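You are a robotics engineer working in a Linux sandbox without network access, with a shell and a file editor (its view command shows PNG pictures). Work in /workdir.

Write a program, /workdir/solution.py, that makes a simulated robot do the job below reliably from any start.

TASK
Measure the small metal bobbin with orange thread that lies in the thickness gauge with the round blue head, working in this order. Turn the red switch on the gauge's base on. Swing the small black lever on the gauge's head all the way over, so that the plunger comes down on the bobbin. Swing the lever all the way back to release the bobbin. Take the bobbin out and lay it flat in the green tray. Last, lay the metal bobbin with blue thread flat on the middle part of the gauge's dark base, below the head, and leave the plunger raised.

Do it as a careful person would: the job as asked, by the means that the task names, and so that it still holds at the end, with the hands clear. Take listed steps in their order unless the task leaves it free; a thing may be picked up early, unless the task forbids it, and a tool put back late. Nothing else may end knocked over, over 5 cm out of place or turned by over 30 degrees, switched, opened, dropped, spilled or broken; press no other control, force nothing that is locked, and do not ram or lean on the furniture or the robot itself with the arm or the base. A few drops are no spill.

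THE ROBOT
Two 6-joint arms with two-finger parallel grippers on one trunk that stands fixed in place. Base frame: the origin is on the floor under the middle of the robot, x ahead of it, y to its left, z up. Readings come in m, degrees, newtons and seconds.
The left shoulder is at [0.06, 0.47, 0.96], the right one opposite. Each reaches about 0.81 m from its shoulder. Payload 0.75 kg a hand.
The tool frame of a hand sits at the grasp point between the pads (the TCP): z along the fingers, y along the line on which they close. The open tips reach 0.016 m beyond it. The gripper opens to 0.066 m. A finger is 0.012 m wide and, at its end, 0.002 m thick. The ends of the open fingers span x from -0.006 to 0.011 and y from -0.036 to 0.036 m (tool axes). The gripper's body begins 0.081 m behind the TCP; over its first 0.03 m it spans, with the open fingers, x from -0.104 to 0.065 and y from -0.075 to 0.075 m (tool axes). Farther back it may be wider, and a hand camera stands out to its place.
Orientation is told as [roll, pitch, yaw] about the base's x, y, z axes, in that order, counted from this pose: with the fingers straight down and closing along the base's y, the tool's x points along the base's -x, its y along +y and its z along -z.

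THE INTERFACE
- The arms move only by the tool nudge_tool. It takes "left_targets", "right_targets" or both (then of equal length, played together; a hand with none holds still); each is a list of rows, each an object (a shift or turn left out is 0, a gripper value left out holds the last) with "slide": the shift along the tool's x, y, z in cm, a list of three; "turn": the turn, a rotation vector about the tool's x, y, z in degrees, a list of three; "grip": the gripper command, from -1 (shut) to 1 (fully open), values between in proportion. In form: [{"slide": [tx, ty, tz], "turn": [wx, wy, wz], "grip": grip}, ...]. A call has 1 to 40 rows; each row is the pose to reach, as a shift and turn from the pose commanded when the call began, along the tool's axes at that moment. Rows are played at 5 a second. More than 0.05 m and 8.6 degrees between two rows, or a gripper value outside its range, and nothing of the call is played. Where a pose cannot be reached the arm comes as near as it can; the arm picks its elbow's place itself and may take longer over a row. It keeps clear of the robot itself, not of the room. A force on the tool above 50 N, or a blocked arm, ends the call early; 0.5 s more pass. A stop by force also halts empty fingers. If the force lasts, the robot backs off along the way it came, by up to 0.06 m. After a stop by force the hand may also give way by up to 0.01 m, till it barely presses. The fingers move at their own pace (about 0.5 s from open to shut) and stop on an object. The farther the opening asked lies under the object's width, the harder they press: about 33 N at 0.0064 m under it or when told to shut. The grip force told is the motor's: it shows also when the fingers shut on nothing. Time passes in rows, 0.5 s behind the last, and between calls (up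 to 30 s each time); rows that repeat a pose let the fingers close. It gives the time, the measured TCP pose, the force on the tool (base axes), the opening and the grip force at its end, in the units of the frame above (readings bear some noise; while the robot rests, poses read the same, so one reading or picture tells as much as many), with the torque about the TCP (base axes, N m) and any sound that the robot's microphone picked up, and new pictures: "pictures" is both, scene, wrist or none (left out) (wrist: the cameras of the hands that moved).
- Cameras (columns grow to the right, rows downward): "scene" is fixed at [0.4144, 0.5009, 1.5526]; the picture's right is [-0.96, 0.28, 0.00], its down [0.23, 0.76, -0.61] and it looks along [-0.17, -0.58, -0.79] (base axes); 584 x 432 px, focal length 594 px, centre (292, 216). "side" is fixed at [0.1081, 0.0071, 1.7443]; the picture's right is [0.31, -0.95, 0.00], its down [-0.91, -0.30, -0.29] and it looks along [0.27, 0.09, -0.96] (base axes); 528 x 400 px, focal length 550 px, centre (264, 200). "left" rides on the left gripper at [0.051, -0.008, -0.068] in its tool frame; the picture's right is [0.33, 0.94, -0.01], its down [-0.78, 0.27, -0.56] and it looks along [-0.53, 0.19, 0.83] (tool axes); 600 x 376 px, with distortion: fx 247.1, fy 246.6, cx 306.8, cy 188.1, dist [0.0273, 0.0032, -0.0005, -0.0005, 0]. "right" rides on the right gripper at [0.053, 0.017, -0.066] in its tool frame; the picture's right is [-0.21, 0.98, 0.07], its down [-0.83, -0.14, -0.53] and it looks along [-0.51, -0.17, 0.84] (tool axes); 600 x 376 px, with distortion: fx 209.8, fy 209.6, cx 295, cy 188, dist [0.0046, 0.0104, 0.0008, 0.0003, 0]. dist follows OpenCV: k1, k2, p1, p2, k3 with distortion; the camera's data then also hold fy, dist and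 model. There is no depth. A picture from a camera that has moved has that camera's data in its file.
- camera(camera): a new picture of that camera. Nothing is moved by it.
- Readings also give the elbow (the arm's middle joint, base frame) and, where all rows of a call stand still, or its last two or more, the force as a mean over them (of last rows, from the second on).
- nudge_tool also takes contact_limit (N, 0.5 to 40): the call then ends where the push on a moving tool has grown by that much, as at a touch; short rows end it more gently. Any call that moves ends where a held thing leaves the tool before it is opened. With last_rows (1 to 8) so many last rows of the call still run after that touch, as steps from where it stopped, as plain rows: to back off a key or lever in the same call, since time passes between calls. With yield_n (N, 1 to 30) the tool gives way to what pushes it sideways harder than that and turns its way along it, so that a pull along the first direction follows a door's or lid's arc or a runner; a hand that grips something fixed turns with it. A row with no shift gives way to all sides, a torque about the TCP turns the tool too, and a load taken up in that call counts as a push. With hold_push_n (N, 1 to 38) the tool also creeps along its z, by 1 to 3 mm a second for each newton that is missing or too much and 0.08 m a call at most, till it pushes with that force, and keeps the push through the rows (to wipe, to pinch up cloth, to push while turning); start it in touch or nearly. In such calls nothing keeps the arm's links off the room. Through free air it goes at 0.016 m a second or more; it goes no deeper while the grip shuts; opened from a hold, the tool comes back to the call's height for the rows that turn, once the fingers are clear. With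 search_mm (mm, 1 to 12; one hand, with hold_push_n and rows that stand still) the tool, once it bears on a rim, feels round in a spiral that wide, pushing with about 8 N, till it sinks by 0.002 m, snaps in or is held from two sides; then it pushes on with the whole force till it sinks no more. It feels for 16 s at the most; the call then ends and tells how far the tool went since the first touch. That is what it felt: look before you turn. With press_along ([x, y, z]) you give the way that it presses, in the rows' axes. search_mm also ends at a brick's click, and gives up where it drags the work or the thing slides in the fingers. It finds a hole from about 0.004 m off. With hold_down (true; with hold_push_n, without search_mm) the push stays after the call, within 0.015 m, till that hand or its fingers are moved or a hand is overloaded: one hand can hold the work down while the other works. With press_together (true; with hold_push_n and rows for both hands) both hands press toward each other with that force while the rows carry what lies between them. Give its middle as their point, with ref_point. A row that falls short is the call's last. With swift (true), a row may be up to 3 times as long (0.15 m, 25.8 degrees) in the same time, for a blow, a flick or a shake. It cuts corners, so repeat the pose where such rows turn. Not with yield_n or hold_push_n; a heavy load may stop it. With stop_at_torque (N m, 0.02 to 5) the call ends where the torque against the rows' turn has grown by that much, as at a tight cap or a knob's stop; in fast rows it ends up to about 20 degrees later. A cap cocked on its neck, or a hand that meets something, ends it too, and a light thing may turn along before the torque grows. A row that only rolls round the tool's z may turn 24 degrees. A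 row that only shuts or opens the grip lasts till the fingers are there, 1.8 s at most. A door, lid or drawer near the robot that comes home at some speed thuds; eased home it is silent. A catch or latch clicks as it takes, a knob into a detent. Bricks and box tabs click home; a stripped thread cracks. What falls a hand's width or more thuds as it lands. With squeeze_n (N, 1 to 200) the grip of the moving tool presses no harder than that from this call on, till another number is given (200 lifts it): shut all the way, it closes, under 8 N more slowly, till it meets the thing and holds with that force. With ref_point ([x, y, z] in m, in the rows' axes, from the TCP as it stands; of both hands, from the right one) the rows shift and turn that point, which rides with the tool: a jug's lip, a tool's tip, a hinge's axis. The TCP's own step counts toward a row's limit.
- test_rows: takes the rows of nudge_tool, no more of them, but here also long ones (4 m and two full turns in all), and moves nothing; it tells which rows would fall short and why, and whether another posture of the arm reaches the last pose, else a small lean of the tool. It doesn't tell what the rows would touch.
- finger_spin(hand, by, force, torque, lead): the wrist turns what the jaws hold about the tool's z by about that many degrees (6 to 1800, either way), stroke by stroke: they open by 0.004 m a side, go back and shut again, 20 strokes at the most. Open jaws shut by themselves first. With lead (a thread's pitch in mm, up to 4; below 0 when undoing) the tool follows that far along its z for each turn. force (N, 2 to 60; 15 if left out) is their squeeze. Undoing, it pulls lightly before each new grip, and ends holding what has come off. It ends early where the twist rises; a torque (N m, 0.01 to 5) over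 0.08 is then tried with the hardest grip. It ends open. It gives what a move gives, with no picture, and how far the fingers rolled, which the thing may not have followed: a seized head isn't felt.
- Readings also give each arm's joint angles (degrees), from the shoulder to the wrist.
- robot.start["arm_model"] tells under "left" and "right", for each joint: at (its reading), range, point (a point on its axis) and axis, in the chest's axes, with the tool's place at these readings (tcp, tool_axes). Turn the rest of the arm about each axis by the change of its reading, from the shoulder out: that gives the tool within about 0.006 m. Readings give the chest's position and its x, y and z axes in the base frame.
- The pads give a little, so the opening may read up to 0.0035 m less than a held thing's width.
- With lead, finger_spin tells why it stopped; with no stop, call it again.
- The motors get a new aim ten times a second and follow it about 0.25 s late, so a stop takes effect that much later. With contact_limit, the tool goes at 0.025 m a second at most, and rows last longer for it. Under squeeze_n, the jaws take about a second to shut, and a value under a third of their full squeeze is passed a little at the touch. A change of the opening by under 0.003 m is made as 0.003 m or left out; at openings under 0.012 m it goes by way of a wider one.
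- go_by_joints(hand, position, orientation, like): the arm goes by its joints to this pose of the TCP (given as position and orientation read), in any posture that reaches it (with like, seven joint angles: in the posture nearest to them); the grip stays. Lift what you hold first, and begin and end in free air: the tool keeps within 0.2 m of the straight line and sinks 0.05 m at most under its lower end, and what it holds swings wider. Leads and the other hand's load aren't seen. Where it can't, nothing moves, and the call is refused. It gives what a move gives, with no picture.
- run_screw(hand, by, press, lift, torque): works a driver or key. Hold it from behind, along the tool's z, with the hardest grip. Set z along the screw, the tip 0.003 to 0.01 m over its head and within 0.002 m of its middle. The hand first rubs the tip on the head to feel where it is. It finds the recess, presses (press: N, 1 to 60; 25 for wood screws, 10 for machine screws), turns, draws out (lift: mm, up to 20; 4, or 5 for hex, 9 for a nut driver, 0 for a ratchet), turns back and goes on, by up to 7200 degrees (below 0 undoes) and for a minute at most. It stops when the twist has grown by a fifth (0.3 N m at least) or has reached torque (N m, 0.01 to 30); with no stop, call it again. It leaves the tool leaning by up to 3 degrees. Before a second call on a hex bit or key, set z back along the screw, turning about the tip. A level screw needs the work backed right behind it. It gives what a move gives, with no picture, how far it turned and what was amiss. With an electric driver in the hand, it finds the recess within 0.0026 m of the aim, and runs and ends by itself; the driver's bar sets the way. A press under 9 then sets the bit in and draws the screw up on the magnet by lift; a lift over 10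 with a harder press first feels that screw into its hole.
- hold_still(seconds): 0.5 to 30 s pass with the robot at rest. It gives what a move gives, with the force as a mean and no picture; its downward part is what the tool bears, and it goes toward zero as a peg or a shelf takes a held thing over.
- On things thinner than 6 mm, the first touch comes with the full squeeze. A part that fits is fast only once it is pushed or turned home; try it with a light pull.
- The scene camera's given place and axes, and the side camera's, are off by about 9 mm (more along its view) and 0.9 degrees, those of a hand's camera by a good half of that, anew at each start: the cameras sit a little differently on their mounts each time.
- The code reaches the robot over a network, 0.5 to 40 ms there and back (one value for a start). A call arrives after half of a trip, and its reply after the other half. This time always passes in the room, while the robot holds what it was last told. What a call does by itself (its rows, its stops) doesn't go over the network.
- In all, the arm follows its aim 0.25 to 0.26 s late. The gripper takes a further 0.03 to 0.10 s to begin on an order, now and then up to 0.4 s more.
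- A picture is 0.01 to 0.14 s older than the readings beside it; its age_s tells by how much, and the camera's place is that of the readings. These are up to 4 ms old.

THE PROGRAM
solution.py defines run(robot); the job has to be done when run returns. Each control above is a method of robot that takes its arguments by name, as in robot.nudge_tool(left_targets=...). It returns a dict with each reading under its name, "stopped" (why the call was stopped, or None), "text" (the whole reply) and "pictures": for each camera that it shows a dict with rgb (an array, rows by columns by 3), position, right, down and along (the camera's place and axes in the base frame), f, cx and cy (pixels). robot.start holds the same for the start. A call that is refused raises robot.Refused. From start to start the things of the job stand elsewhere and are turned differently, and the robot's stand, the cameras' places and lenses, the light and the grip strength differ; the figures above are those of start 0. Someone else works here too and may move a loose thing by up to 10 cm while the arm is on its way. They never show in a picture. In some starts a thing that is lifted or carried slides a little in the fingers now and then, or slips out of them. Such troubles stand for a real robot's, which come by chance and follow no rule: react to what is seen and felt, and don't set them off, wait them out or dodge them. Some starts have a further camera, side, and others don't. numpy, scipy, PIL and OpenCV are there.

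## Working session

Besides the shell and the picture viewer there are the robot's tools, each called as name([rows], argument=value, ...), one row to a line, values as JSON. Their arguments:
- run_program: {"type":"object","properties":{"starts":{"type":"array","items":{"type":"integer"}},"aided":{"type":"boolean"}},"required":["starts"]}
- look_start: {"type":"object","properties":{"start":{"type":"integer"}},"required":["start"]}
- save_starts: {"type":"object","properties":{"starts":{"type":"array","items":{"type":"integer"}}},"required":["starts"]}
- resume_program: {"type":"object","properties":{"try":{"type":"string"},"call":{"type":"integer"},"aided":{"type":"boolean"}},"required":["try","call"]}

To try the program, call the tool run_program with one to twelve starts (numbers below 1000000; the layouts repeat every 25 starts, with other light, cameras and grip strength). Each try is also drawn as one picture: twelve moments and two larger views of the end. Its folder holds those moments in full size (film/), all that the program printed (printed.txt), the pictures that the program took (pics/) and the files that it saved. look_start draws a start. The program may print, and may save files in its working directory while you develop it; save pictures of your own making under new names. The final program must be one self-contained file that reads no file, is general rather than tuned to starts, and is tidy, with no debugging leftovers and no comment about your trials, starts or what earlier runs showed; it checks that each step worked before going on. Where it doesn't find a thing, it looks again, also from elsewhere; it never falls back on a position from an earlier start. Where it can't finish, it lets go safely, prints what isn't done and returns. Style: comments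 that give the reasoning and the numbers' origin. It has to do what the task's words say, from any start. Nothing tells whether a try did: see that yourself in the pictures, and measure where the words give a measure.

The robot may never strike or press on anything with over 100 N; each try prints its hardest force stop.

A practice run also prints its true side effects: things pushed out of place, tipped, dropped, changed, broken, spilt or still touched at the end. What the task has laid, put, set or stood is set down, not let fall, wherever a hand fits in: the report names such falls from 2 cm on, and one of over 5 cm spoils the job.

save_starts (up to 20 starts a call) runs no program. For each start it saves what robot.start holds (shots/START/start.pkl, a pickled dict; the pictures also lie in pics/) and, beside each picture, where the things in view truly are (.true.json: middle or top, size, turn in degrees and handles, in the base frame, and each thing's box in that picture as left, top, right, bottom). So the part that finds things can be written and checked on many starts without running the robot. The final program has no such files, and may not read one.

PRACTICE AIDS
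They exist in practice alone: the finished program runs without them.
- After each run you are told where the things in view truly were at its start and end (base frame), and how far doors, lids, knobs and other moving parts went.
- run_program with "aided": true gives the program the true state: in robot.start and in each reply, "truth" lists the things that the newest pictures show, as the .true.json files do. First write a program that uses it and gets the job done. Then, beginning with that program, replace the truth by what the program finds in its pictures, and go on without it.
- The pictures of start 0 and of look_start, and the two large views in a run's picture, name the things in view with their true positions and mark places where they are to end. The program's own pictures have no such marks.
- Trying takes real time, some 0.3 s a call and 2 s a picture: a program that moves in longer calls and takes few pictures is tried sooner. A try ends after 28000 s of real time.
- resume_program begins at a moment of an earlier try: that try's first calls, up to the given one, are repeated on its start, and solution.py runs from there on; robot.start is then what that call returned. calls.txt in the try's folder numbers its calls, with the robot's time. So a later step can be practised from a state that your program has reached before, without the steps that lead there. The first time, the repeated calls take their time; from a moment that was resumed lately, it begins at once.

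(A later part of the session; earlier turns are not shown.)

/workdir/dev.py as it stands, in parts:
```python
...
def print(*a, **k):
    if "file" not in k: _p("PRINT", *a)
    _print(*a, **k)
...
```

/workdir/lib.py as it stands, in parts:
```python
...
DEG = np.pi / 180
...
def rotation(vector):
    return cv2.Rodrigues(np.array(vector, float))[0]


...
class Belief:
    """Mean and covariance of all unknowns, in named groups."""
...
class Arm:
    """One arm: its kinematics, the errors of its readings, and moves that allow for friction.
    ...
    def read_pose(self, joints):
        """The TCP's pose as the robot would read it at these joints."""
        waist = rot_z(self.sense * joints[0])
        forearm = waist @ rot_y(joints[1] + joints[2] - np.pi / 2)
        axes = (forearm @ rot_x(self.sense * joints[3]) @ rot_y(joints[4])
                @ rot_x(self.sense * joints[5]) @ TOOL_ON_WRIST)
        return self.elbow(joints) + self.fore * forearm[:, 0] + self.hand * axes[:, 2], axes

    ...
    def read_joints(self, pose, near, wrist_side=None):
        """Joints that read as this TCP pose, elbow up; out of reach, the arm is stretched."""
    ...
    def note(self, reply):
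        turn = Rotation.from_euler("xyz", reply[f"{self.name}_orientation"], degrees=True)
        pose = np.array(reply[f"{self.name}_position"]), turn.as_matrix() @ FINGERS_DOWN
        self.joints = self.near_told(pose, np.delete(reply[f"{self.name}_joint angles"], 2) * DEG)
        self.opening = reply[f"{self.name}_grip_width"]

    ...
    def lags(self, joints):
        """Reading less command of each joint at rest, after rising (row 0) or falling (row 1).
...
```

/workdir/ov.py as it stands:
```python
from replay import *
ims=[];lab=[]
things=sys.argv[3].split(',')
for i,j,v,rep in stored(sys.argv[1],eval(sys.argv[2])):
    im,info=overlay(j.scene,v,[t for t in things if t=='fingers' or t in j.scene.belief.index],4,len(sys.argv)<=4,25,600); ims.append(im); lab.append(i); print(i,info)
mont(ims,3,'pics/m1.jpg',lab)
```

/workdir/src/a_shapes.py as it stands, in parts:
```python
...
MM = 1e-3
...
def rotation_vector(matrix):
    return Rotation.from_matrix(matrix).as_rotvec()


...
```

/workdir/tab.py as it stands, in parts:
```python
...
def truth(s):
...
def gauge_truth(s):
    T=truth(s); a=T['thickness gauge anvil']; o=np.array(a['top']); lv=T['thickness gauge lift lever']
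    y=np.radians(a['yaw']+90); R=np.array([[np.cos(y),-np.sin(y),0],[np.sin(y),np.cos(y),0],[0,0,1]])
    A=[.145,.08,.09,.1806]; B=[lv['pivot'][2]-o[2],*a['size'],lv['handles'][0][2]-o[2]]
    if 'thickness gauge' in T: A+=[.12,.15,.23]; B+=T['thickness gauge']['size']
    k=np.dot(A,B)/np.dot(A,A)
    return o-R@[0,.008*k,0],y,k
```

```bash
cd /workdir && cat runs/007_start5/dev.txt | cut -c1-170
```

```text
[0] find_gauge True [416.9  -8.2 869.2   3.2 104.8]
[0] find_tray True [ 441.  -212.   165.6]
[0] PLAN right viewing_ways 3.8 [ 0. 80.] q [ 95.  22.  93. -80.  87. -65.]
[2]   swing left 1 err [ 0.3  0.2 -0.2 -0.1  0.2  0.2]
[5]   swing right 1 err [-0.1 -0.   0.1  0.3 -0.3  0.3]
[6] look ['gauge', 'tray'] tip [-174.8   -6.7  169.3] corr [ 1.  -6.4 -2.8] k 1.0491
[6] PLAN right viewing_ways 4.4 [ 0. 75.] q [ 86.  24.  92. -82.  76. -64.]
[7]   swing right 1 err [ 0.1 -0.  -0.   0.5  0.1  0.1]
[8] look ['gauge', 'tray'] tip [-109.4   -1.8  148.1] corr [-0.1 -1.   0.1] k 1.0494
[8] PLAN right switch_ways 2.5 [ 30.  65.  52. 180.] q [ 65.   7. 122. -86.  24. -75.]
[9]   swing right 1 err [ 0.1  0.2 -0.4  0.2  0.3 -0.8]
[10] look ['gauge'] tip [-73.8 -66.7  63.1] corr [-1.3 -0.3  0.4] k 1.051
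[11]   follow err [0.1 0.7 0.5] 0.2 F [ -8.2 -11.5   4.1]
[12] find_tray False False
[12] look ['gauge'] tip [-42.  -49.7  34.1] corr [-0.2 -0.6 -0.2] k 1.0509
[13]   follow err [-0.9  0.4 -0.3] 0.4 F [ -5.9 -12.6   3. ]
[14]   follow err [-0.1 -0.  -1.1] 0.2 F [ -8.9 -11.3   5.1]
[15]   follow err [-0.7  0.3 -0.3] 0.3 F [ -9.8 -12.2   5.4]
[16]   grip 0 10.4 19.4
[17]   follow err [-0.8 -1.6  0.5] 0.4 F [-10.4 -25.4   4.8]
[18]   grip 28 28.5 0.1
[19]   follow err [-0.  -1.9 -1.9] 0.4 F [ -7.1 -30.1  -1.1]
[20]   grip 66 65.9 0.0
[21] look ['gauge', 'tray'] tip [-68.9 -10.1  58.2] corr [ 2.4  1.2 -0.1] k 1.0502
[21] switch -35.5 [-35.099999999999994]
[21] PLAN right switch_ways 4.0 [114.5  17.5  52.  180. ] q [27. 34. 79. 52. 78. 71.]
[24]   swing right 3 err [-0.1  0.   0.3 -0.4  0.1  0.3]
[25] look ['gauge'] tip [ -3.  -95.8  58.7] corr [-0.  -3.  -0.6] k 1.0486
[26]   follow err [ 0.3 -0.6 -1.7] 0.5 F [5.6 1.8 5.6]
[27] find_tray False False
[27] look ['gauge'] tip [-16.8 -54.9  32.7] corr [-0.2  3.4  0.6] k 1.0499
[28]   follow err [-0.3 -0.  -0.7] 0.3 F [18.8 13.2 -4.6]
[29]   follow err [-1.2  0.1 -2.8] 0.5 F [3.6 2.  5.1]
[30]   follow err [-1.8 -2.1 -0.4] 0.7 F [-2.5 -2.   4.8]
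[31]   follow err [1.  1.  0.8] 0.3 F [-15.1 -11.4   3.8]
[32]   follow err [ 0.  -1.4 -1.7] 0.6 F [19.5 12.6 -6. ]
[33]   follow err [-0.   0.5  3.5] 0.5 F [ 0.8 -1.2 -6.8]
[34]   follow err [0.7 0.8 1.2] 0.5 F [6.1 2.4 6.1]
[35]   follow err [ 0.6 -1.8 -2.2] 0.7 F [2.2 2.5 3.9]
[36] TEXT nudge_tool None ['heard: click']
[36]   grip 0 16.6 18.9
[37]   follow err [-4.5  0.2 -3.2] 1.1 F [17.  13.5 -8.4]
[38]   grip 28 28.5 0.0
[39]   follow err [-0.1 -1.2 -0.6] 0.5 F [15.7  9.2 -6.1]
[40]   grip 66 65.9 0.0
[41] find_tray True [ 479.2 -185.9   74.6]
[41] look ['gauge', 'tray'] tip [ -10.6 -101.2   57.8] corr [11.7 -5.1 -0.1] k 1.0492
[41] switch -59.6 [-45.0]
[41] PLAN right lever_ways 3.9 [40.1 15.  90. ] q [ 67.  33.  35. 157. -86. -28.]
[45]   swing right 2 err [-0.1 -0.   0.2  0.8 -0.2 -0.4]
[46] find_tray True [ 443.3 -204.1  -11.8]
[46] look ['gauge', 'tray'] tip [-53.4  30.2 238.8] corr [-2.7  1.9 -2.2] k 1.0507
[46] lever None [70.0] [0.0206]
[47]   follow err [ 0.5 -0.1  1.5] 0.3 F [0.3 2.7 6.9]
[48] look ['gauge', 'tray'] tip [-25.9  40.4 206.7] corr [-0.1  0.5  0.2] k 1.0499
[48] lever None [70.0] [0.0206]
[49]   follow err [-0.1  0.4 -4.6] 0.5 F [14.6 34.6 14.8]
[50]   follow err [-0.  -1.   2.2] 0.2 F [-15.1 -27.  -11.9]
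[51]   follow err [ 1.  -0.4  1.7] 0.5 F [-3.9 -5.2  1.4]
[52]   follow err [-1.4  0.4 -0.9] 0.4 F [ -5.5 -11.7  -3.1]
[53]   follow err [-0.4  0.1 -3. ] 0.4 F [-14.3 -30.6 -13.3]
[54]   follow err [0.5 1.5 4.6] 0.7 F [ 7.3 16.9  0.6]
[55]   follow err [-0.9 -0.2  6.3] 0.6 F [10.9 20.4  5.4]
[56]   follow err [ 0.5  0.3 -6.6] 0.9 F [-16.6 -29.6 -13.1]
[57]   follow err [-3.7 -0.3  6.8] 0.7 F [ 0.  -1.1  5.8]
[58] look ['gauge'] tip [-25.9  47.2 146. ] corr [13.9 -0.2  1.9] k 1.0504
[58] lever 13.1 [12.1] [0.009]
[59] TEXT nudge_tool None ['heard: click']
[59]   follow err [-0.6  1.1  5.3] 0.8 F [ 3.8 20.5 -0.8]
[60] look ['gauge'] tip [-36.3  48.6 140.3] corr [ 0.1 -0.4 -0.5] k 1.0502
[60] lever 1.6 [0.7] [0.009]
[62] TEXT nudge_tool None ['heard: click']
[62]   follow err [-1.2 -2.1  2.9] 0.1 F [-15.5 -28.6 -13.3]
[63] look ['gauge', 'tray'] tip [-11.4  44.8 184.1] corr [-4.9 -1.1 -0.3] k 1.0504
[63] lever 68.5 [68.5] [0.0203]
[64]   follow err [-1.7  0.6  0.2] 0.2 F [14.8 27.7 11.3]
[65]   follow err [ 0.4  0.2 -4.9] 0.5 F [ 2.9  2.3 -7.1]
[66]   grip 66 65.9 0.1
[67] look ['gauge', 'tray'] tip [-50.1  29.  238.4] corr [-0.1 -0.1 -0.3] k 1.0512
[67] lever None [68.6] [0.0203]
[67] PRINT Starting the step over: the lever is not seen to stay back.
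[67] PLAN right lever_ways 4.3 [25.8 15.  90. ] q [ 71.  24.  55. 146. -73. -21.]
[68]   swing right 1 err [-0.   0.   0.8  0.2  0.6  0.1]
[69] look ['gauge', 'tray'] tip [-59.1  28.8 231.6] corr [ 0.1 -0.2  0. ] k 1.0514
[69] lever 68.7 [68.6] [0.0203]
[70]   follow err [-0.9  0.3  6.8] 0.9 F [ -9.7 -21.7  -8.6]
[71] look ['gauge', 'tray'] tip [-31.   40.1 209. ] corr [ 0.1 -0.3  0. ] k 1.0514
[71] lever 68.6 [68.6] [0.0203]
[72]   follow err [ 2.2 -0.1  3.1] 0.8 F [1.7 2.2 5.7]
[73]   follow err [-0.1  2.1  0.7] 0.4 F [-11.5 -25.  -10.5]
[74]   follow err [ 0.3 -0.2  0.5] 0.2 F [-10.8 -25.1 -10.1]
[75]   follow err [-0.8  0.8 13.6] 1.2 F [ 0.2  5.8 10.6]
[76] look ['gauge'] tip [-22.5  49.6 151.4] corr [14.9  1.   0.5] k 1.0509
[76] lever None [25.6] [0.009]
[77]   follow err [ 2.7 -1.9 10.5] 1.0 F [ 5.2 15.1  0.6]
[78] look ['gauge'] tip [-26.7  49.1 146.3] corr [7.1 3.1 0.1] k 1.0511
[78] lever 12.7 [11.9] [0.009]
[79] TEXT nudge_tool None ['heard: click']
[79]   follow err [-0.2  0.2  7.8] 1.0 F [ 5.1 16.5  1. ]
[80] look ['gauge'] tip [-36.3  48.  141.4] corr [-0.3 -0.1 -0.4] k 1.0508
[80] lever 0.8 [1.0] [0.0092]
[82]   follow err [-7.2  1.8 -9.9] 1.2 F [-13.9 -24.9 -14.3]
[83] look ['gauge', 'tray'] tip [-25.3  47.  172.2] corr [-12.7  -3.   -0.1] k 1.0507
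[83] lever None [42.2] [0.0113]
[84]   follow err [ -7.4   2.1 -10.6] 1.7 F [-15.4 -28.3 -15.2]
[85] look ['gauge', 'tray'] tip [-24.9  46.5 172. ] corr [-13.8  -3.5   0.1] k 1.0508
[85] lever None [42.9] [0.0116]
[86]   follow err [ -7.4   2.5 -10.2] 1.6 F [-18.3 -31.1 -18.6]
[87] look ['gauge', 'tray'] tip [-24.2  46.6 172.7] corr [-14.8  -3.4   0.1] k 1.051
[87] lever None [44.2] [0.012]
[88]   follow err [-6.9  3.4 -9.6] 1.6 F [-19.  -30.6 -18.1]
[89] look ['gauge', 'tray'] tip [-23.4  46.3 173.2] corr [-16.   -4.2  -0.1] k 1.0512
[89] lever None [45.5] [0.0124]
[89] PRINT Starting the step over: the right arm cannot follow the line.
[89] PRINT Starting the step over: the right arm cannot follow the line.
[89] PLAN left viewing_ways 4.3 [15. 70.] q [ 89.  30.  68. -70.  90. -82.]
[92]   swing right 2 err [ 0.1  0.1  0.1 -0.   0.1 -0.2]
[95]   swing left 1 err [-0.  -0.1  0.2  0.2 -0.2  0.1]
[96] look ['gauge', 'tray'] tip [-150.4  -39.4  198. ] corr [ 0.3  1.3 -3.7] k 1.0512
[96] PLAN left viewing_ways 4.7 [-15.  55.] q [  68.    7.   97.  -54.   43. -111.]
[97]   swing left 1 err [ 0.1 -0.1  0.1 -0.   0.2  0.2]
[98] look ['gauge', 'tray'] tip [-74.8  20.4 181.4] corr [-0.2  0.3  0.2] k 1.0507
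[98] PLAN left lever_ways 4.2 [25.8 15.  90. ] q [ 81.  22.  89. -75.  80.  10.]
[99]   swing left 1 err [-0.  -0.  -0.1  0.4 -0.1 -0.2]
[100] look ['gauge', 'tray'] tip [-106.7   28.9  166.7] corr [-0.3  0.8 -0.5] k 1.0502
[100] lever 39.5 [46.0] [0.0126]
[100] PRINT Starting the step over: things do not stand where the move was planned for.
[100] PLAN left lever_ways 4.4 [ 25.8 -15.   90. ] q [ 64.  -3. 102. -46.  41. -23.]
[101]   swing left 1 err [ 0.  -0.1  0.   0.2  0.1 -0.2]
[102] look ['gauge', 'tray'] tip [-87.5  64.4 213.2] corr [-0.2 -0.1  0.1] k 1.0501
[102] lever 45.8 [46.0] [0.0126]
[103]   follow err [ 0.2 -0.6  0.8] 0.1 F [-9.3 13.5 -4.7]
[104] look ['gauge'] tip [-47.   51.6 190.9] corr [ 0.2 -0.2 -0.3] k 1.0497
[104] lever 46.1 [46.0] [0.0126]
[105]   follow err [0.7 0.7 0.6] 0.3 F [ 2.2 -3.  -7.6]
[106]   follow err [ 0.3  0.7 -0.6] 0.2 F [-9.2 14.5 -3.4]
[107]   follow err [ 0.1 -0.   0.3] 0.2 F [-9.9 13.6 -3.1]
[108] TEXT nudge_tool None ['heard: click']
[108]   follow err [-0.7 -0.3  2.4] 0.4 F [ 3.  -1.7  6. ]
[109] look ['gauge'] tip [-32.7  43.5 140.7] corr [ 4.4 -0.5  0.4] k 1.0495
[109] lever None [1.2] [0.009]
[110]   follow err [1.3 0.1 4.8] 0.3 F [ 3.9 -1.7  8.6]
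[111] look ['gauge'] tip [-34.7  44.6 140.7] corr [ 0.3 -0.1 -0. ] k 1.0495
[111] lever 0.5 [1.1] [0.0092]
[113]   follow err [-2.4 -1.3 -4.8] 0.7 F [-15.4  17.4 -11.6]
[114] look ['gauge'] tip [-21.7  42.7 177.2] corr [-13.7  -0.2  -0. ] k 1.0496
[114] lever 49.4 [49.1] [0.0138]
[115]   follow err [-1.5 -1.8 -0.2] 0.3 F [-13.4  15.6  -8.8]
[116] look ['gauge'] tip [-16.6  42.  182.1] corr [-11.4  -0.5   0.2] k 1.0496
[116] lever 58.8 [58.3] [0.0167]
[117] TEXT nudge_tool None ['heard: click']
[117]   follow err [-2.2 -1.4  1.1] 0.5 F [-17.5  17.   -9. ]
[118] look ['gauge'] tip [ -9.4  43.4 183.3] corr [-5.5  0.8  0. ] k 1.0496
[118] lever 69.5 [69.1] [0.0203]
[119]   follow err [-0.9  0.4 -0.4] 0.4 F [ 17.3 -18.    5.2]
[120]   follow err [ 0.9  0.7 -1.2] 0.2 F [ 13.5 -15.    6.3]
[121]   grip 66 65.9 0.0
[122] look ['gauge'] tip [-58.   65.4 235.3] corr [-0.  -0.1  0.1] k 1.0492
[122] lever 68.9 [69.1] [0.0203]
[123] look ['gauge'] tip [-58.1  65.4 235.5] corr [-0.1 -0.   0.1] k 1.049
[123] bobbin orange 0.3 (array([-0.4,  7.7,  4.6]), 'orange')
[123] PLAN right picking_ways 4.2 [ 0. 52.] q [ 72.  52.  48. 126. -81.  97.]
[125]   swing left 1 err [-0.  -0.2  0.2 -0.   0.4 -0. ]
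[126]   grip 66 65.9 0.1
[129]   swing right 3 err [ 0.  -0.2  0.4  0.1 -0.  -0. ]
[130] find_tray False False
[130] look ['gauge'] tip [-56.2   3.4  52.2] corr [ 0.2 -1.5  0.4] k 1.0487
[130] bobbin orange 0.02 (array([1.3, 8.2, 4.6]), 'orange')
[131]   follow err [-0.8  0.1 -0.8] 0.4 F [-12.6 -26.9   2. ]
[132] look ['gauge'] tip [-20.7   6.2  23.3] corr [-1.7  0.1  0.1] k 1.049
[132] bobbin orange 0.02 (array([-0.5,  8.4,  4.6]), 'orange')
[133]   follow err [-0.1 -0.1 -1.7] 0.3 F [13.1 33.3 -3. ]
[134]   follow err [-0.2 -2.   0.2] 0.2 F [-13.  -27.    2.2]
[135]   follow err [ 0.9 -0.2 -0.2] 0.1 F [-14.  -26.9   2.7]
[136]   follow err [ 0.6 -0.1  0.2] 0.1 F [10.3 20.4 -7.1]
[137]   follow err [-0.2  1.8  0.2] 0.3 F [15.5 32.5 -5.3]
[138]   grip 0 20.7 12.5
[139]   follow err [ 0.3  1.3 -0.6] 0.4 F [ 4.3 12.4 -6.7]
[139] PLAN right laying_ways 3.5 [ 0.   0.   0.  40.1] q [ 52.  17. 107. 128. -50. 100.]
[141]   swing right 3 err [-0.  -0.  -0.3 -0.2 -0.2 -0.2]
[142] find_tray True [ 464.8 -246.7   76.1]
[142] look ['gauge', 'tray'] tip [  36.2 -188.6   35.7] corr [0.1 0.2 0.6] k 1.0496
[142] PRINT Starting the step over: things do not stand where the move was planned for.
[142] PLAN right laying_ways 3.6 [ 0.   1.9  0.  40.1] q [ 50.  12. 114. 126. -47. 102.]
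[143]   swing right 2 err [ 0.   0.1  0.  -0.5  0.   0.5]
[144] find_gauge False False
[144] look [] tip [  33.8 -220.9   33.5] corr [ 0.   0.  -0.1] k 1.0496
[145]   follow err [1.2 0.6 0.3] 0.4 F [1.2 5.6 6.7]
[146] find_tray False False
[146] look [] tip [  38.7 -220.4    3.9] corr [ 0.   0.  -0.1] k 1.0496
[147]   follow err [-0.2  0.8  0. ] 0.2 F [1.5 3.9 5.3]
[148]   follow err [0.4 0.3 1. ] 0.3 F [1.1 4.3 7.1]
[149]   grip 31 30.7 0.1
[150]   follow err [-0.5 -1.3 -1.5] 0.4 F [  1.   -2.2 -10.6]
[151]   grip 66 65.9 0.1
[152] find_tray True [ 440.1 -205.5  -13.5]
[152] look ['tray'] tip [  -9.3 -222.8   37.2] corr [0.  0.1 0.1] k 1.0498
[152] bobbin orange 0.05 (array([  38.4, -221. ,  -21.4]), 'orange')
[153] look ['gauge', 'tray'] tip [  -8.9 -222.7   37.2] corr [0.4 0.1 0.4] k 1.05
[153] bobbin blue 0.3 False
[155]   swing right 1 err [-0.5 -0.3  0.1  0.3 -0.1 -0.3]
[157] PLAN right viewing_ways 4.2 [15. 55.] q [ 93.  47.  52. 123. -86. 100.]
[160]   swing right 1 err [ 0.1 -0.   0.2  0.1  0.1  0.2]
[161] look ['gauge'] tip [-246.1    9.4   83.8] corr [-0.5 -0.1 -0.7] k 1.0491
[161] bobbin blue 0.2 (array([-170.3,   29.5,  -25.4]), 'blue')
[161] PLAN right picking_ways 5.6 [10. 32.] q [ 82.  52.  41. 146. -86.  91.]
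[162]   swing right 1 err [ 0.2 -0.2  0.5 -0.3  0.3  0.2]
[163] look [] tip [-208.4   22.9   38.4] corr [ 0.  -0.   0.1] k 1.0491
[163] bobbin blue 0.02 (array([-170.7,   29.5,  -25.4]), None)
[164]   follow err [-3.  -0.5 -2.9] 0.5 F [0.6 4.8 5.9]
[165] look [] tip [-186.2   26.    -2.9] corr [0. 0. 0.] k 1.0491
[165] bobbin blue 0.02 (array([-170.6,   29.2,  -25.4]), None)
[166]   follow err [-0.3 -1.  -1.9] 0.5 F [ 3.  19.8 -3.9]
[167]   follow err [-0.4 -0.4 -0.5] 0.3 F [0.7 8.2 6.1]
[168]   follow err [0.2 3.3 3. ] 0.6 F [ -4.8 -20.1   2.9]
[169]   follow err [1.1 2.3 2.4] 0.6 F [ 4.9 23.4 -5.8]
[170]   follow err [-0.8 -1.3 -1.2] 0.3 F [ -2.  -14.7   2.1]
[171]   follow err [-0.2  0.8 -1.4] 0.3 F [ -6.2 -33.2   0.3]
[172]   follow err [ 0.6  0.8 -0.1] 0.3 F [ 5.8 27.4 -5.4]
[173]   follow err [-0.4  0.5  0.6] 0.2 F [ 3.6 19.4 -5.6]
[174]   follow err [-0.8 -0.8 -1.4] 0.3 F [-1.  -2.5  5.1]
[175]   grip 0 21.1 13.3
[176]   follow err [-0.4 -1.2 -1.2] 0.4 F [ 0.2 -3.6 -8.5]
[176] PLAN right laying_ways 2.9 [-0.1  0.1  0.  52.3] q [ 72.  52.  52. 125. -79. 101.]
[177]   swing right 1 err [-0.  -0.3  0.4  0.2  0.1 -0.1]
[178] find_tray True [ 456.3 -141.8  165.9]
[178] look ['gauge', 'tray'] tip [-61.2  -0.1  33.2] corr [-0.4 -0.2  1.1] k 1.0489
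[179]   follow err [-0.1 -0.7  2.5] 0.4 F [-10.3 -22.1   3. ]
[180] look ['gauge', 'tray'] tip [-24.7   0.4  13.7] corr [0.2 0.1 0. ] k 1.0488
[181]   follow err [-0.5  0.1 -0.1] 0.2 F [ -9.7 -19.8   3.7]
[182]   follow err [0.4 0.8 2.1] 0.2 F [-12.6 -24.    4.2]
[183]   grip 31 31.1 0.1
[184]   follow err [0.7 2.3 2.2] 0.6 F [ 9.3 25.3 -3.9]
[185]   grip 66 65.9 0.0
[186] look ['gauge', 'tray'] tip [-58.8   1.3  55.3] corr [ 0.   0.1 -0.1] k 1.0488
[186] bobbin blue 0.05 (array([-0.4,  1.6,  4.6]), 'blue')
[189]   swing right 2 err [ 0.   0.   0.1  0.  -0.1 -0.2]
[189] PRINT Done.
```

View /workdir/runs/007_start5/film.png

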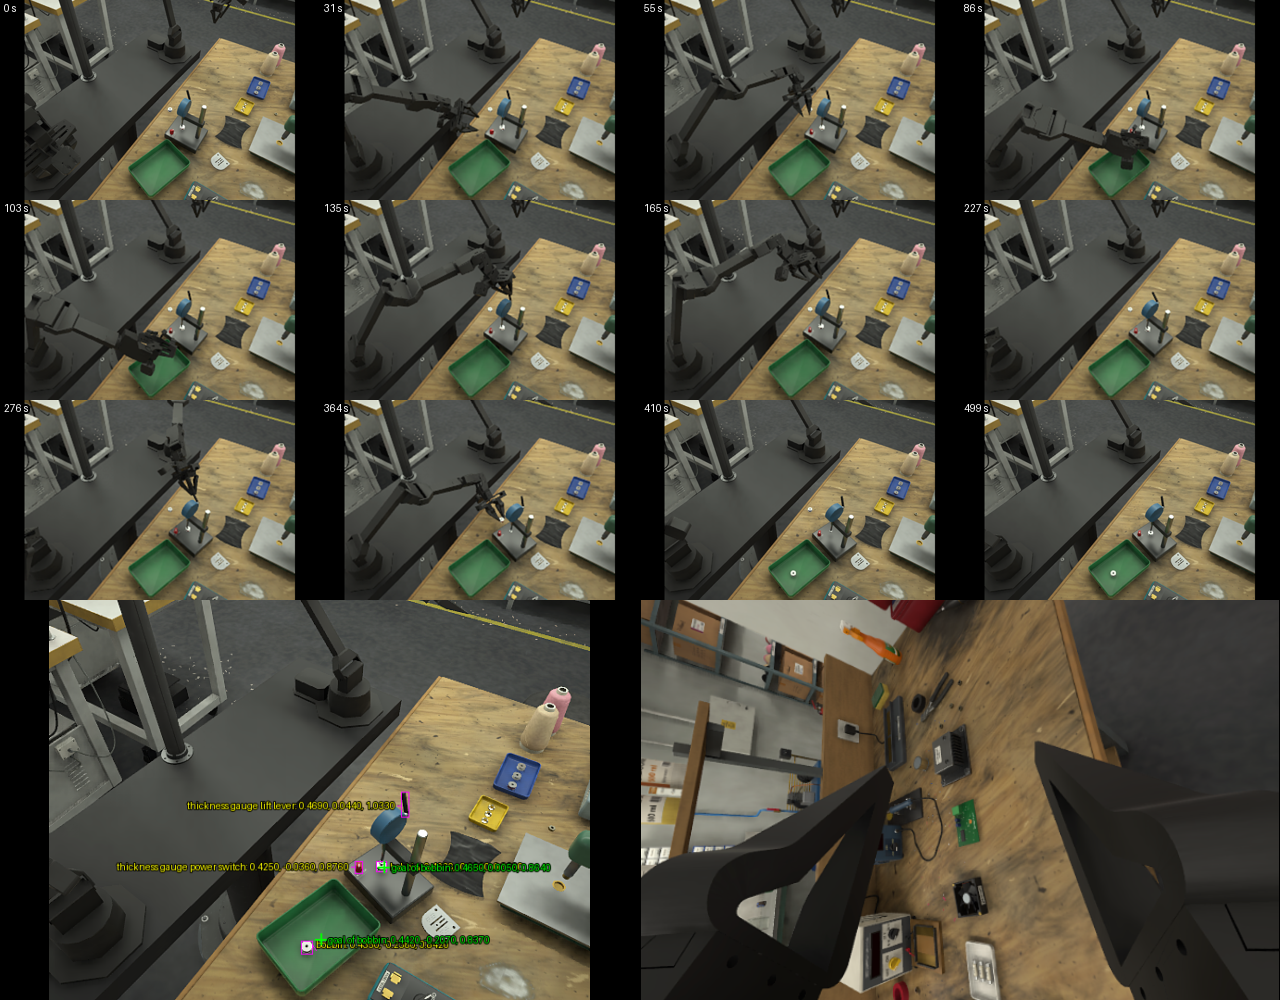

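```bash
cd /workdir && cat > t_log.py <<'E'
import sys,glob,pickle,numpy as np
np.set_printoptions(precision=1,suppress=True,linewidth=200)
L=pickle.load(open(glob.glob(f'runs/{sys.argv[1]}')[0]+'/log.pkl','rb'))
prev=None
for i,(n,kw,rep) in enumerate(L[1],1):
    if isinstance(rep,dict) and rep.get('truth'):
        T={t['name']:t for t in rep['truth']}
        a=T.get('thickness gauge anvil'); l=T.get('thickness gauge lift lever'); g=T.get('thickness gauge')
        if a and a!=prev: print(i,np.array(a['top'])*1000,a['yaw'],l and (np.array(l['pivot'])*1000,l['now']),g and g['size']); prev=a
E
python3 t_log.py 007*; python3 ov.py '007*' '[48,58,67,76,85,109]' gauge,lever nocrop
```

```text
1 [416.   3. 864.] -86.0 (array([ 414.,   37., 1016.]), 70.0) None
17 [415.   2. 864.] -86.0 (array([ 413.,   35., 1016.]), 70.0) [0.126, 0.158, 0.242]
36 [414.   1. 864.] -86.0 (array([ 412.,   35., 1016.]), 70.0) [0.126, 0.158, 0.242]
37 [417.   1. 864.] -93.0 (array([ 419.,   35., 1016.]), 70.0) [0.126, 0.158, 0.242]
57 [405.   4. 864.] -90.0 (array([ 405.,   38., 1016.]), 12.6) [0.126, 0.158, 0.242]
62 [409.   4. 864.] -91.0 (array([ 410.,   38., 1016.]), 68.5) [0.126, 0.158, 0.242]
75 [395.   5. 864.] -88.0 (array([ 394.,   39., 1016.]), 25.6) [0.126, 0.158, 0.242]
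77 [390.   3. 864.] -86.0 (array([ 387.,   36., 1016.]), 12.4) [0.126, 0.158, 0.242]
82 [402.   5. 864.] -89.0 (array([ 401.,   38., 1016.]), 42.2) [0.126, 0.158, 0.242]
84 [414.   7. 864.] -93.0 (array([ 415.,   41., 1016.]), 42.9) [0.126, 0.158, 0.242]
86 [427.   9. 864.] -96.0 (array([ 430.,   42., 1016.]), 44.1) [0.126, 0.158, 0.242]
88 [441.  10. 864.] -101.0 (array([ 447.,   43., 1016.]), 45.5) [0.126, 0.158, 0.242]
108 [437.  12. 864.] -100.0 (array([ 443.,   46., 1016.]), 1.2) [0.126, 0.158, 0.242]
113 [450.   9. 864.] -103.0 (array([ 457.,   42., 1016.]), 49.1) [0.126, 0.158, 0.242]
115 [460.   6. 864.] -105.0 (array([ 469.,   39., 1016.]), 58.3) [0.126, 0.158, 0.242]
117 [465.   5. 864.] -106.0 (array([ 474.,   37., 1016.]), 69.1) [0.126, 0.158, 0.242]
48 {'base': (44, 0.98), 'display': (50, 0.72), 'head': (49, 0.59), 'lever': (27, 0.19)}
58 {'base': (48, 0.9), 'display': (28, 1.0), 'head': (23, 0.61), 'lever': (82, 0.01)}
67 {'base': (46, 0.91), 'display': (44, 0.77), 'head': (90, 0.9), 'lever': (18, 0.33)}
76 {'base': (43, 1.0), 'display': (34, 1.0), 'head': (20, 0.55), 'lever': (69, 0.03)}
85 {'base': (43, 1.0), 'display': (61, 0.79), 'head': (26, 0.27), 'lever': (65, 0.0)}
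109 {'base': (28, 0.96), 'display': (23, 1.0), 'head': (22, 0.73), 'lever': (68, 0.12)}
```

View /workdir/pics/m1.jpg

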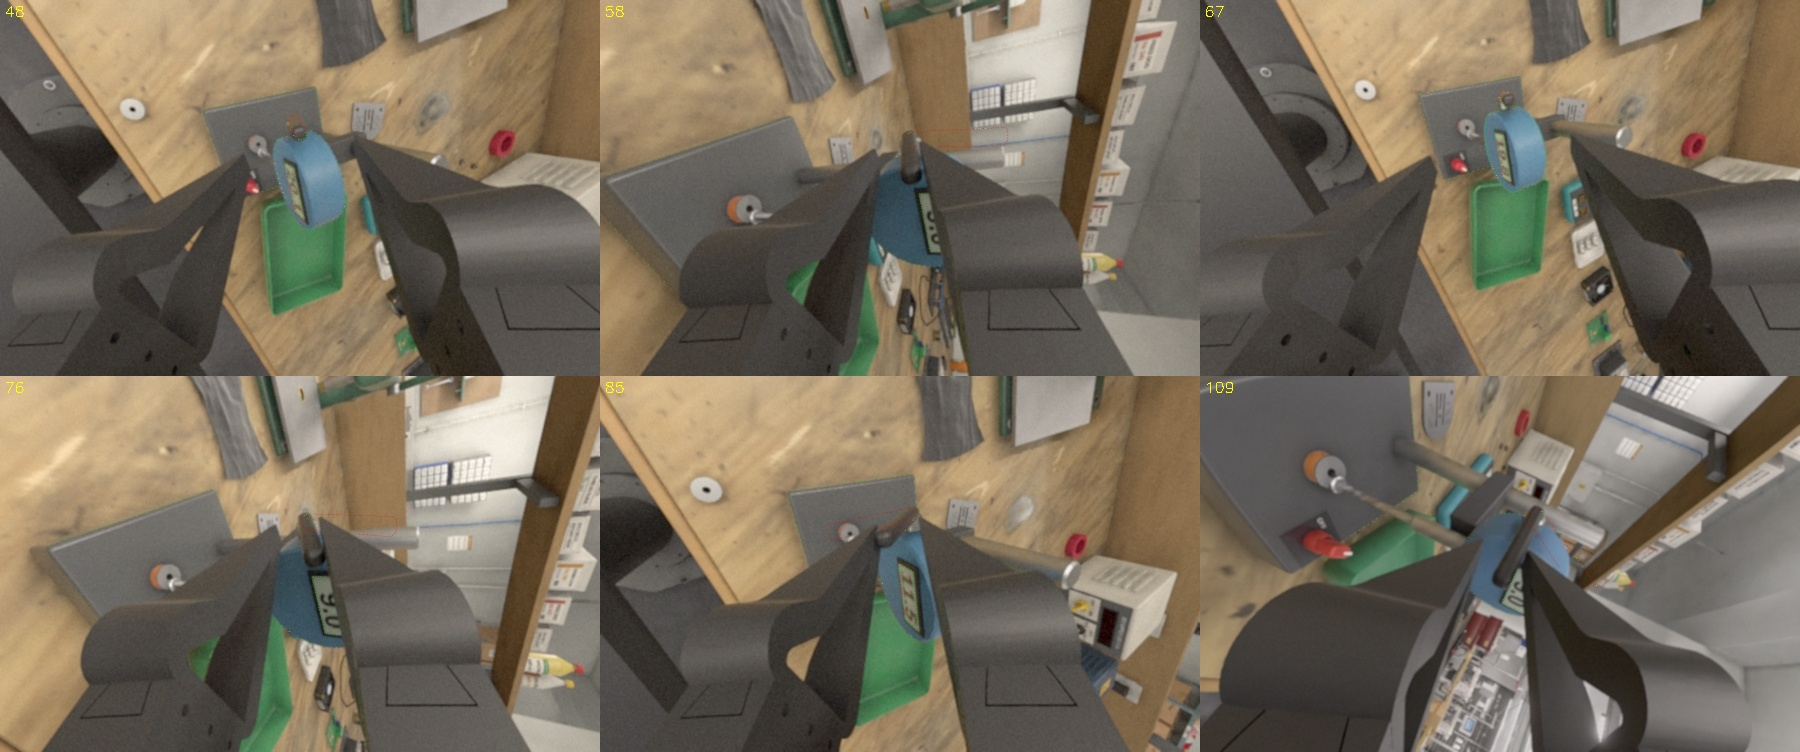

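```bash
cd /workdir && cat > t_cmd.py <<'E'
import sys,glob,pickle
from lib import *
np.set_printoptions(precision=2,suppress=True,linewidth=200)
class R: pass
def commands(run):
    """yields (i, arm, kw, commands (joint rows), joints before, joints after, command before)"""
    L=pickle.load(open(run+'/log.pkl','rb')); r=R(); r.start=L[0]; b=Belief(); arms={n:Arm(r,n,b) for n in('left','right')}; cmd={}
    for i,(n,kw,rep) in enumerate(L[1],1):
        if not isinstance(rep,dict): continue
        if n=='go_by_joints':
            a=arms[kw['hand']]; a.note(rep); cmd[a.name]=np.delete(kw['like'],2)*DEG
        elif n=='nudge_tool':
            a=arms['left' if 'left_targets' in kw else 'right']; c0=c=cmd[a.name]; o,F=a.read_pose(c); C=[]
            for row in kw[a.name+'_targets']:
                c=a.read_joints((o+F@row['slide']/100,F@rotation(np.array(row['turn'])*DEG)),c); C.append(c)
            q0=a.joints; a.note(rep); cmd[a.name]=c
            yield i,a,kw,np.array(C),q0,a.joints,c0,rep
if __name__=='__main__':
    for i,a,kw,C,q0,q,c0,rep in commands(glob.glob(f'runs/{sys.argv[1]}')[0]):
        if i in eval(sys.argv[2]): print(i,len(C),'dq',(q-q0)/DEG,'lag',(q-C[-1])/DEG,'model',(a.lags(q)[:,1:3].T/DEG).ravel())
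E
python3 t_cmd.py '007*' '[*range(26,36),*range(47,58),*range(70,75),*range(164,175)]'
```

```text
26 11 dq [ 4.79  2.91  0.64  2.29 -5.7  -0.67] lag [-0.19  0.21 -0.1  -0.49 -0.    0.28] model [ 0.29  2.58 -0.06  0.74]
28 3 dq [-0.34 -0.13  0.27  0.04  0.47 -0.47] lag [ 0.22  2.88 -0.33 -0.41 -0.17  0.17] model [ 0.29  2.58 -0.07  0.74]
29 6 dq [ 1.95  1.3   0.55  0.88 -2.58 -0.25] lag [-0.03  0.37 -0.22 -0.58 -0.11  0.36] model [ 0.3   2.59 -0.07  0.74]
30 6 dq [ 0.88  0.56  0.09  0.43 -0.66 -0.28] lag [-0.17  0.24 -0.08 -0.84  0.42  0.37] model [ 0.31  2.59 -0.07  0.74]
31 3 dq [ 0.04  0.23 -0.45  0.59 -0.41 -0.28] lag [-0.14  0.35  0.73 -0.39  0.18  0.15] model [ 0.31  2.6  -0.07  0.74]
32 3 dq [-0.02 -0.12  0.38 -0.6  -0.12  0.4 ] lag [-0.14  2.87 -0.16  0.13  0.07 -0.06] model [ 0.31  2.6  -0.07  0.74]
33 3 dq [-0.   -0.16 -0.39  0.52  0.54 -0.36] lag [-0.14  2.69  0.47 -0.46  0.14  0.18] model [ 0.31  2.6  -0.07  0.74]
34 3 dq [ 0.03  0.07  0.3   0.17 -0.64 -0.33] lag [-0.12  0.23 -0.19 -0.29 -0.04 -0.16] model [ 0.31  2.6  -0.07  0.74]
35 3 dq [-0.07  0.14  0.04 -0.8   0.06  0.31] lag [ 0.14  0.27 -0.16 -0.12 -0.27 -0.35] model [ 0.31  2.6  -0.07  0.74]
47 10 dq [-2.25  2.93  2.03 -0.17  5.67  0.74] lag [ 0.19  0.7  -0.78  0.12 -0.92 -0.21] model [ 0.3   2.73 -0.03  0.85]
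49 3 dq [-0.13 -0.47  1.89  0.46  1.13  0.13] lag [ 0.09  2.85 -0.02  0.05 -0.24 -0.19] model [ 0.29  2.73 -0.03  0.85]
50 6 dq [-0.7   1.49 -0.5  -0.16  1.4  -0.4 ] lag [ 0.16  0.66  0.18  0.33 -0.92 -0.06] model [ 0.3   2.77 -0.03  0.85]
51 7 dq [-0.45  0.73  0.97 -0.15  2.22  0.52] lag [ 0.14  0.31  0.37  0.1  -0.1  -0.09] model [ 0.31  2.8  -0.03  0.86]
52 3 dq [ 0.06 -0.03  0.34  0.54  0.03 -0.06] lag [-0.2  -0.05  1.11  0.06  0.69  0.33] model [ 0.31  2.8  -0.03  0.86]
53 3 dq [ 0.08  0.64 -0.81 -0.48 -0.74 -0.09] lag [-0.11  0.25  0.97  0.13  0.18  0.27] model [ 0.31  2.8  -0.03  0.86]
54 3 dq [-0.14 -0.22 -0.78  0.38  0.2  -0.35] lag [ 0.12  2.94  0.22  0.04 -0.4  -0.06] model [ 0.31  2.8  -0.03  0.86]
55 3 dq [ 0.12 -0.32  0.18 -0.19 -0.4   0.49] lag [-0.14  2.65 -0.3   0.28 -0.09 -0.04] model [ 0.31  2.79 -0.03  0.86]
56 4 dq [-0.03  1.13  0.11 -0.2  -0.11 -0.29] lag [ 0.21  1.06 -0.64  0.1  -0.89  0.07] model [ 0.31  2.81 -0.03  0.85]
57 35 dq [ 13.95  -5.84  45.16 -73.22  14.3   56.77] lag [ 0.13 -0.09 -0.03  0.17  0.14 -0.03] model [ 0.29  2.61 -0.05  0.83]
70 10 dq [-2.89  3.96 -1.55  0.89  4.2  -0.46] lag [ 0.19  0.41  0.61  0.17 -0.41  0.16] model [ 0.24  2.64 -0.02  0.88]
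72 4 dq [-0.11  0.37  0.21 -0.61  0.29  0.45] lag [ 0.04  0.35 -0.11  0.08 -0.1   0.19] model [ 0.24  2.65 -0.02  0.87]
73 6 dq [-0.92  2.36 -0.79  0.55  1.75 -0.79] lag [ 0.23  0.55  0.38  0.04 -0.17 -0.07] model [ 0.26  2.71 -0.02  0.88]
74 7 dq [-0.79  1.02 -0.06  0.2   0.99  0.03] lag [ 0.1   0.38  0.64  0.2  -0.08 -0.11] model [ 0.27  2.73 -0.02  0.88]
164 11 dq [-2.52  2.43  3.38  0.22  5.74  0.96] lag [ 0.3   0.44 -0.16  0.06 -0.36  0.2 ] model [ 0.37  2.98 -0.03  0.79]
166 3 dq [-0.28 -0.23  0.13  0.01  0.09 -0.46] lag [ 0.11  3.14 -0.29  0.5  -0.44 -0.11] model [ 0.36  2.98 -0.03  0.79]
167 6 dq [-1.04  0.85  1.36 -0.27  2.85  0.49] lag [ 0.1   0.22  0.12  0.52 -0.03 -0.  ] model [ 0.37  2.98 -0.03  0.79]
168 7 dq [-0.52  1.25 -1.02 -0.36  0.96 -0.07] lag [ 0.19  0.43  0.44  0.36 -0.27 -0.2 ] model [ 0.38  3.   -0.03  0.8 ]
169 3 dq [-0.12 -0.23  0.56 -0.04  0.35 -0.07] lag [ 0.09  3.09 -0.32  0.34  0.04 -0.34] model [ 0.38  3.   -0.03  0.8 ]
170 3 dq [ 0.08 -0.04  0.7   0.14 -0.29  0.41] lag [-0.21  0.33  0.1   0.13  0.2  -0.02] model [ 0.38  2.99 -0.03  0.79]
171 3 dq [ 0.01  0.38 -0.68 -0.06  0.01 -0.39] lag [-0.18  0.64  0.29  0.4  -0.14 -0.2 ] model [ 0.38  2.99 -0.03  0.79]
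172 3 dq [-0.04 -0.03 -0.13 -0.1  -0.1   0.48] lag [ 0.14  3.36 -0.44  0.32 -0.25  0.08] model [ 0.38  2.99 -0.03  0.79]
173 3 dq [ 0.02 -0.34  0.44  0.19  0.19 -0.14] lag [ 0.13  3.25 -0.37  0.16 -0.12  0.06] model [ 0.38  2.99 -0.03  0.79]
174 3 dq [ 0.12  0.05  0.42 -0.36  0.03  0.11] lag [0.25 0.58 0.03 0.15 0.32 0.17] model [ 0.38  2.99 -0.03  0.79]
```

```bash
cd /workdir && ls runs; cat > t_lag.py <<'E'
from t_cmd import *
import os
from scipy.optimize import minimize
def jac(a,q):
    p,A=a.read_pose(q); J=[]
    for k in range(6):
        p2,A2=a.read_pose(q+1e-5*np.eye(6)[k]); J.append(np.r_[p2-p,rotation_vector(A2@A.T)]/1e-5)
    return np.array(J).T
D=[]
for run in sorted(glob.glob('runs/*')):
    if int(run[5:8])<int(sys.argv[1]) or not os.path.exists(run+'/log.pkl'): continue
    for i,a,kw,C,q0,q,c0,rep in commands(run):
        if 'squeeze_n' in kw or a.opening<.0205: continue
        CC=np.vstack([c0,C]); L=a.lags(q)
        # play model
        x=q0.copy(); d=np.zeros(6); trav=np.zeros(6)
        for c in C:
            l=a.lags(x); y=np.clip(x,c+l[0],c+l[1]); s=np.sign(y-x); trav=np.where((s!=0)&(s!=d),0,trav)+abs(y-x); d=np.where(s!=0,s,d); x=y
        D.append((run,i,a.name,q,(q-x),trav>0.6*DEG,d,jac(a,q),len(C)))
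print(len(D))
E=np.array([J@r for _,_,_,q,r,m,d,J,n in D if m.all()]); print(len(E),'cart mean',E.mean(0)*[1e3,1e3,1e3,57,57,57],'sd',E.std(0)*[1e3,1e3,1e3,57,57,57])
def nll(p):
    p=np.exp(p); t=0
    for _,_,_,q,r,m,d,J,n in D:
        if not m.any(): continue
        K=np.linalg.inv(J)*np.r_[[p[0]*MM]*3,[p[1]*DEG]*3]; S=(K@K.T+np.diag((p[2:]*DEG)**2))[np.ix_(m,m)]
        t+=.5*np.linalg.slogdet(S)[1]+(8+m.sum())/2*np.log(1+r[m]@np.linalg.solve(S,r[m])/8)
    return t
o=minimize(nll,np.log([.5,.2]+[.1]*6),method='L-BFGS-B'); print(np.exp(o.x),o.fun)
o=minimize(lambda p:nll(np.r_[-9,-9,p]),np.log([.2]*6),method='L-BFGS-B'); print(np.exp(o.x),o.fun)
pickle.dump(D,open('/tmp/D.pkl','wb'))
E
export OMP_NUM_THREADS=1; python3 t_lag.py 4
```

```text
003_start6
004_start0
004_start10
004_start22
004_start6
006_start5
007_start5
104
45 cart mean [-0.12  0.02 -0.51 -0.    0.11  0.  ] sd [0.45 0.63 0.94 0.2  0.21 0.15]
[0.35 0.12 0.04 0.06 0.09 0.23 0.08 0.08] -2360.283946242868
[0.09 0.12 0.19 0.34 0.18 0.27] -2251.4157361219827
```

```bash
cd /workdir && cat > t_lag2.py <<'E'
from t_cmd import *
D=pickle.load(open('/tmp/D.pkl','rb'))
import collections
G=collections.defaultdict(list)
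for d in D: G[d[0],d[2]].append(d)
for k,v in G.items():
    I=np.eye(12)/(0.5*DEG)**2; b=np.zeros(12)
    for _,_,_,q,r,m,d,J,n in v:
        if not m.any(): continue
        K=np.linalg.inv(J)*np.r_[[.35*MM]*3,[.12*DEG]*3]; S=(K@K.T+np.diag((np.array([.04,.06,.09,.23,.08,.08])*DEG)**2))[np.ix_(m,m)]
        H=np.c_[np.diag(d>0),np.diag(d<0)][m]*1.; I+=H.T@np.linalg.solve(S,H); b+=H.T@np.linalg.solve(S,r[m])
    x=np.linalg.solve(I,b)/DEG; sd=np.sqrt(np.diag(np.linalg.inv(I)))/DEG
    print(k,len(v),'rise',x[:6],'fall',x[6:],'sd',sd[[1,2,7,8]])
E
export OMP_NUM_THREADS=1; python3 t_lag2.py
```

```text
('runs/006_start5', 'left') 1 rise [ 0.    0.   -0.13  0.    0.19  0.  ] fall [0.   0.12 0.   0.   0.   0.  ] sd [0.5  0.13 0.11 0.5 ]
('runs/006_start5', 'right') 22 rise [-0.03  0.01 -0.07  0.2   0.02 -0.07] fall [ 0.06  0.11 -0.07  0.17  0.06 -0.09] sd [0.03 0.04 0.03 0.04]
('runs/007_start5', 'left') 10 rise [-0.05 -0.02 -0.08  0.12  0.08 -0.17] fall [ 0.03  0.02  0.05  0.26 -0.02 -0.04] sd [0.05 0.06 0.05 0.08]
('runs/007_start5', 'right') 71 rise [-0.06 -0.02 -0.06  0.04  0.    0.03] fall [ 0.02  0.07 -0.03  0.21 -0.05 -0.1 ] sd [0.02 0.03 0.02 0.03]
```

```bash
cd /workdir && python3 - <<'E'
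from tab import *
for s in range(0,25,2):
    T=truth(s); o,y,k=gauge_truth(s)
    print(s,round(k,3),np.round(np.array(T['work tray']['size'])/k,4) if 'work tray' in T else None,np.round(np.array(T['green work tray']['size'])/k,4),{tuple(np.round(np.array(t['size'])/k,4).tolist()) for n,t in T.items() if n.startswith('bobbin[')})
E
python3 ov.py '007*' '[12,27,130,142,144,146,152,178,163]' gauge,tray nocrop
```

```text
0 0.925 [0.1394 0.1999 0.04  ] [0.1286 0.1891] {(0.0205, 0.0205, 0.0097)}
2 0.938 [0.1396 0.2004 0.0405] [0.129  0.1897] {(0.0213, 0.0203, 0.0096)}
4 0.936 [0.1399 0.1998 0.0395] [0.1293 0.1891] {(0.0214, 0.0203, 0.0096)}
6 1.047 None [0.1289 0.1891] {(0.021, 0.0201, 0.0095)}
8 0.967 None [0.1293 0.1892] {(0.0207, 0.0207, 0.0093)}
10 0.958 None [0.1294 0.1889] {(0.0209, 0.0209, 0.0094)}
12 0.942 None [0.1295 0.1889] {(0.0212, 0.0202, 0.0095)}
14 1.029 None [0.1292 0.1895] {(0.0214, 0.0204, 0.0087)}
16 0.976 None [0.129  0.1884] {(0.0205, 0.0205, 0.0092)}
18 0.94 None [0.1287 0.1894] {(0.0213, 0.0202, 0.0096)}
20 1.073 [0.1398 0.2004 0.0401] [0.1295 0.1892] {(0.0214, 0.0205, 0.0093)}
22 0.967 None [0.1293 0.1892] {(0.0207, 0.0207, 0.0093)}
24 0.921 None [0.1292 0.189 ] {(0.0206, 0.0206, 0.0087)}
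12 {'base': (83, 1.0), 'collar': (7, 0.57), 'wall': (49, 0.61)}
27 {'base': (49, 1.0), 'collar': (5, 1.0), 'wall': (64, 0.16)}
130 {'base': (57, 0.95), 'wall': (54, 0.22)}
142 {'base': (61, 0.56), 'collar': (5, 0.0), 'wall': (54, 0.65)}
144 {'base': (48, 0.48), 'collar': (5, 0.8), 'wall': (41, 0.56)}
146 {'base': (43, 0.21), 'wall': (64, 0.33)}
152 {'base': (12, 0.5), 'wall': (68, 0.85)}
163 {}
178 {'base': (58, 0.97), 'wall': (34, 0.62)}
```

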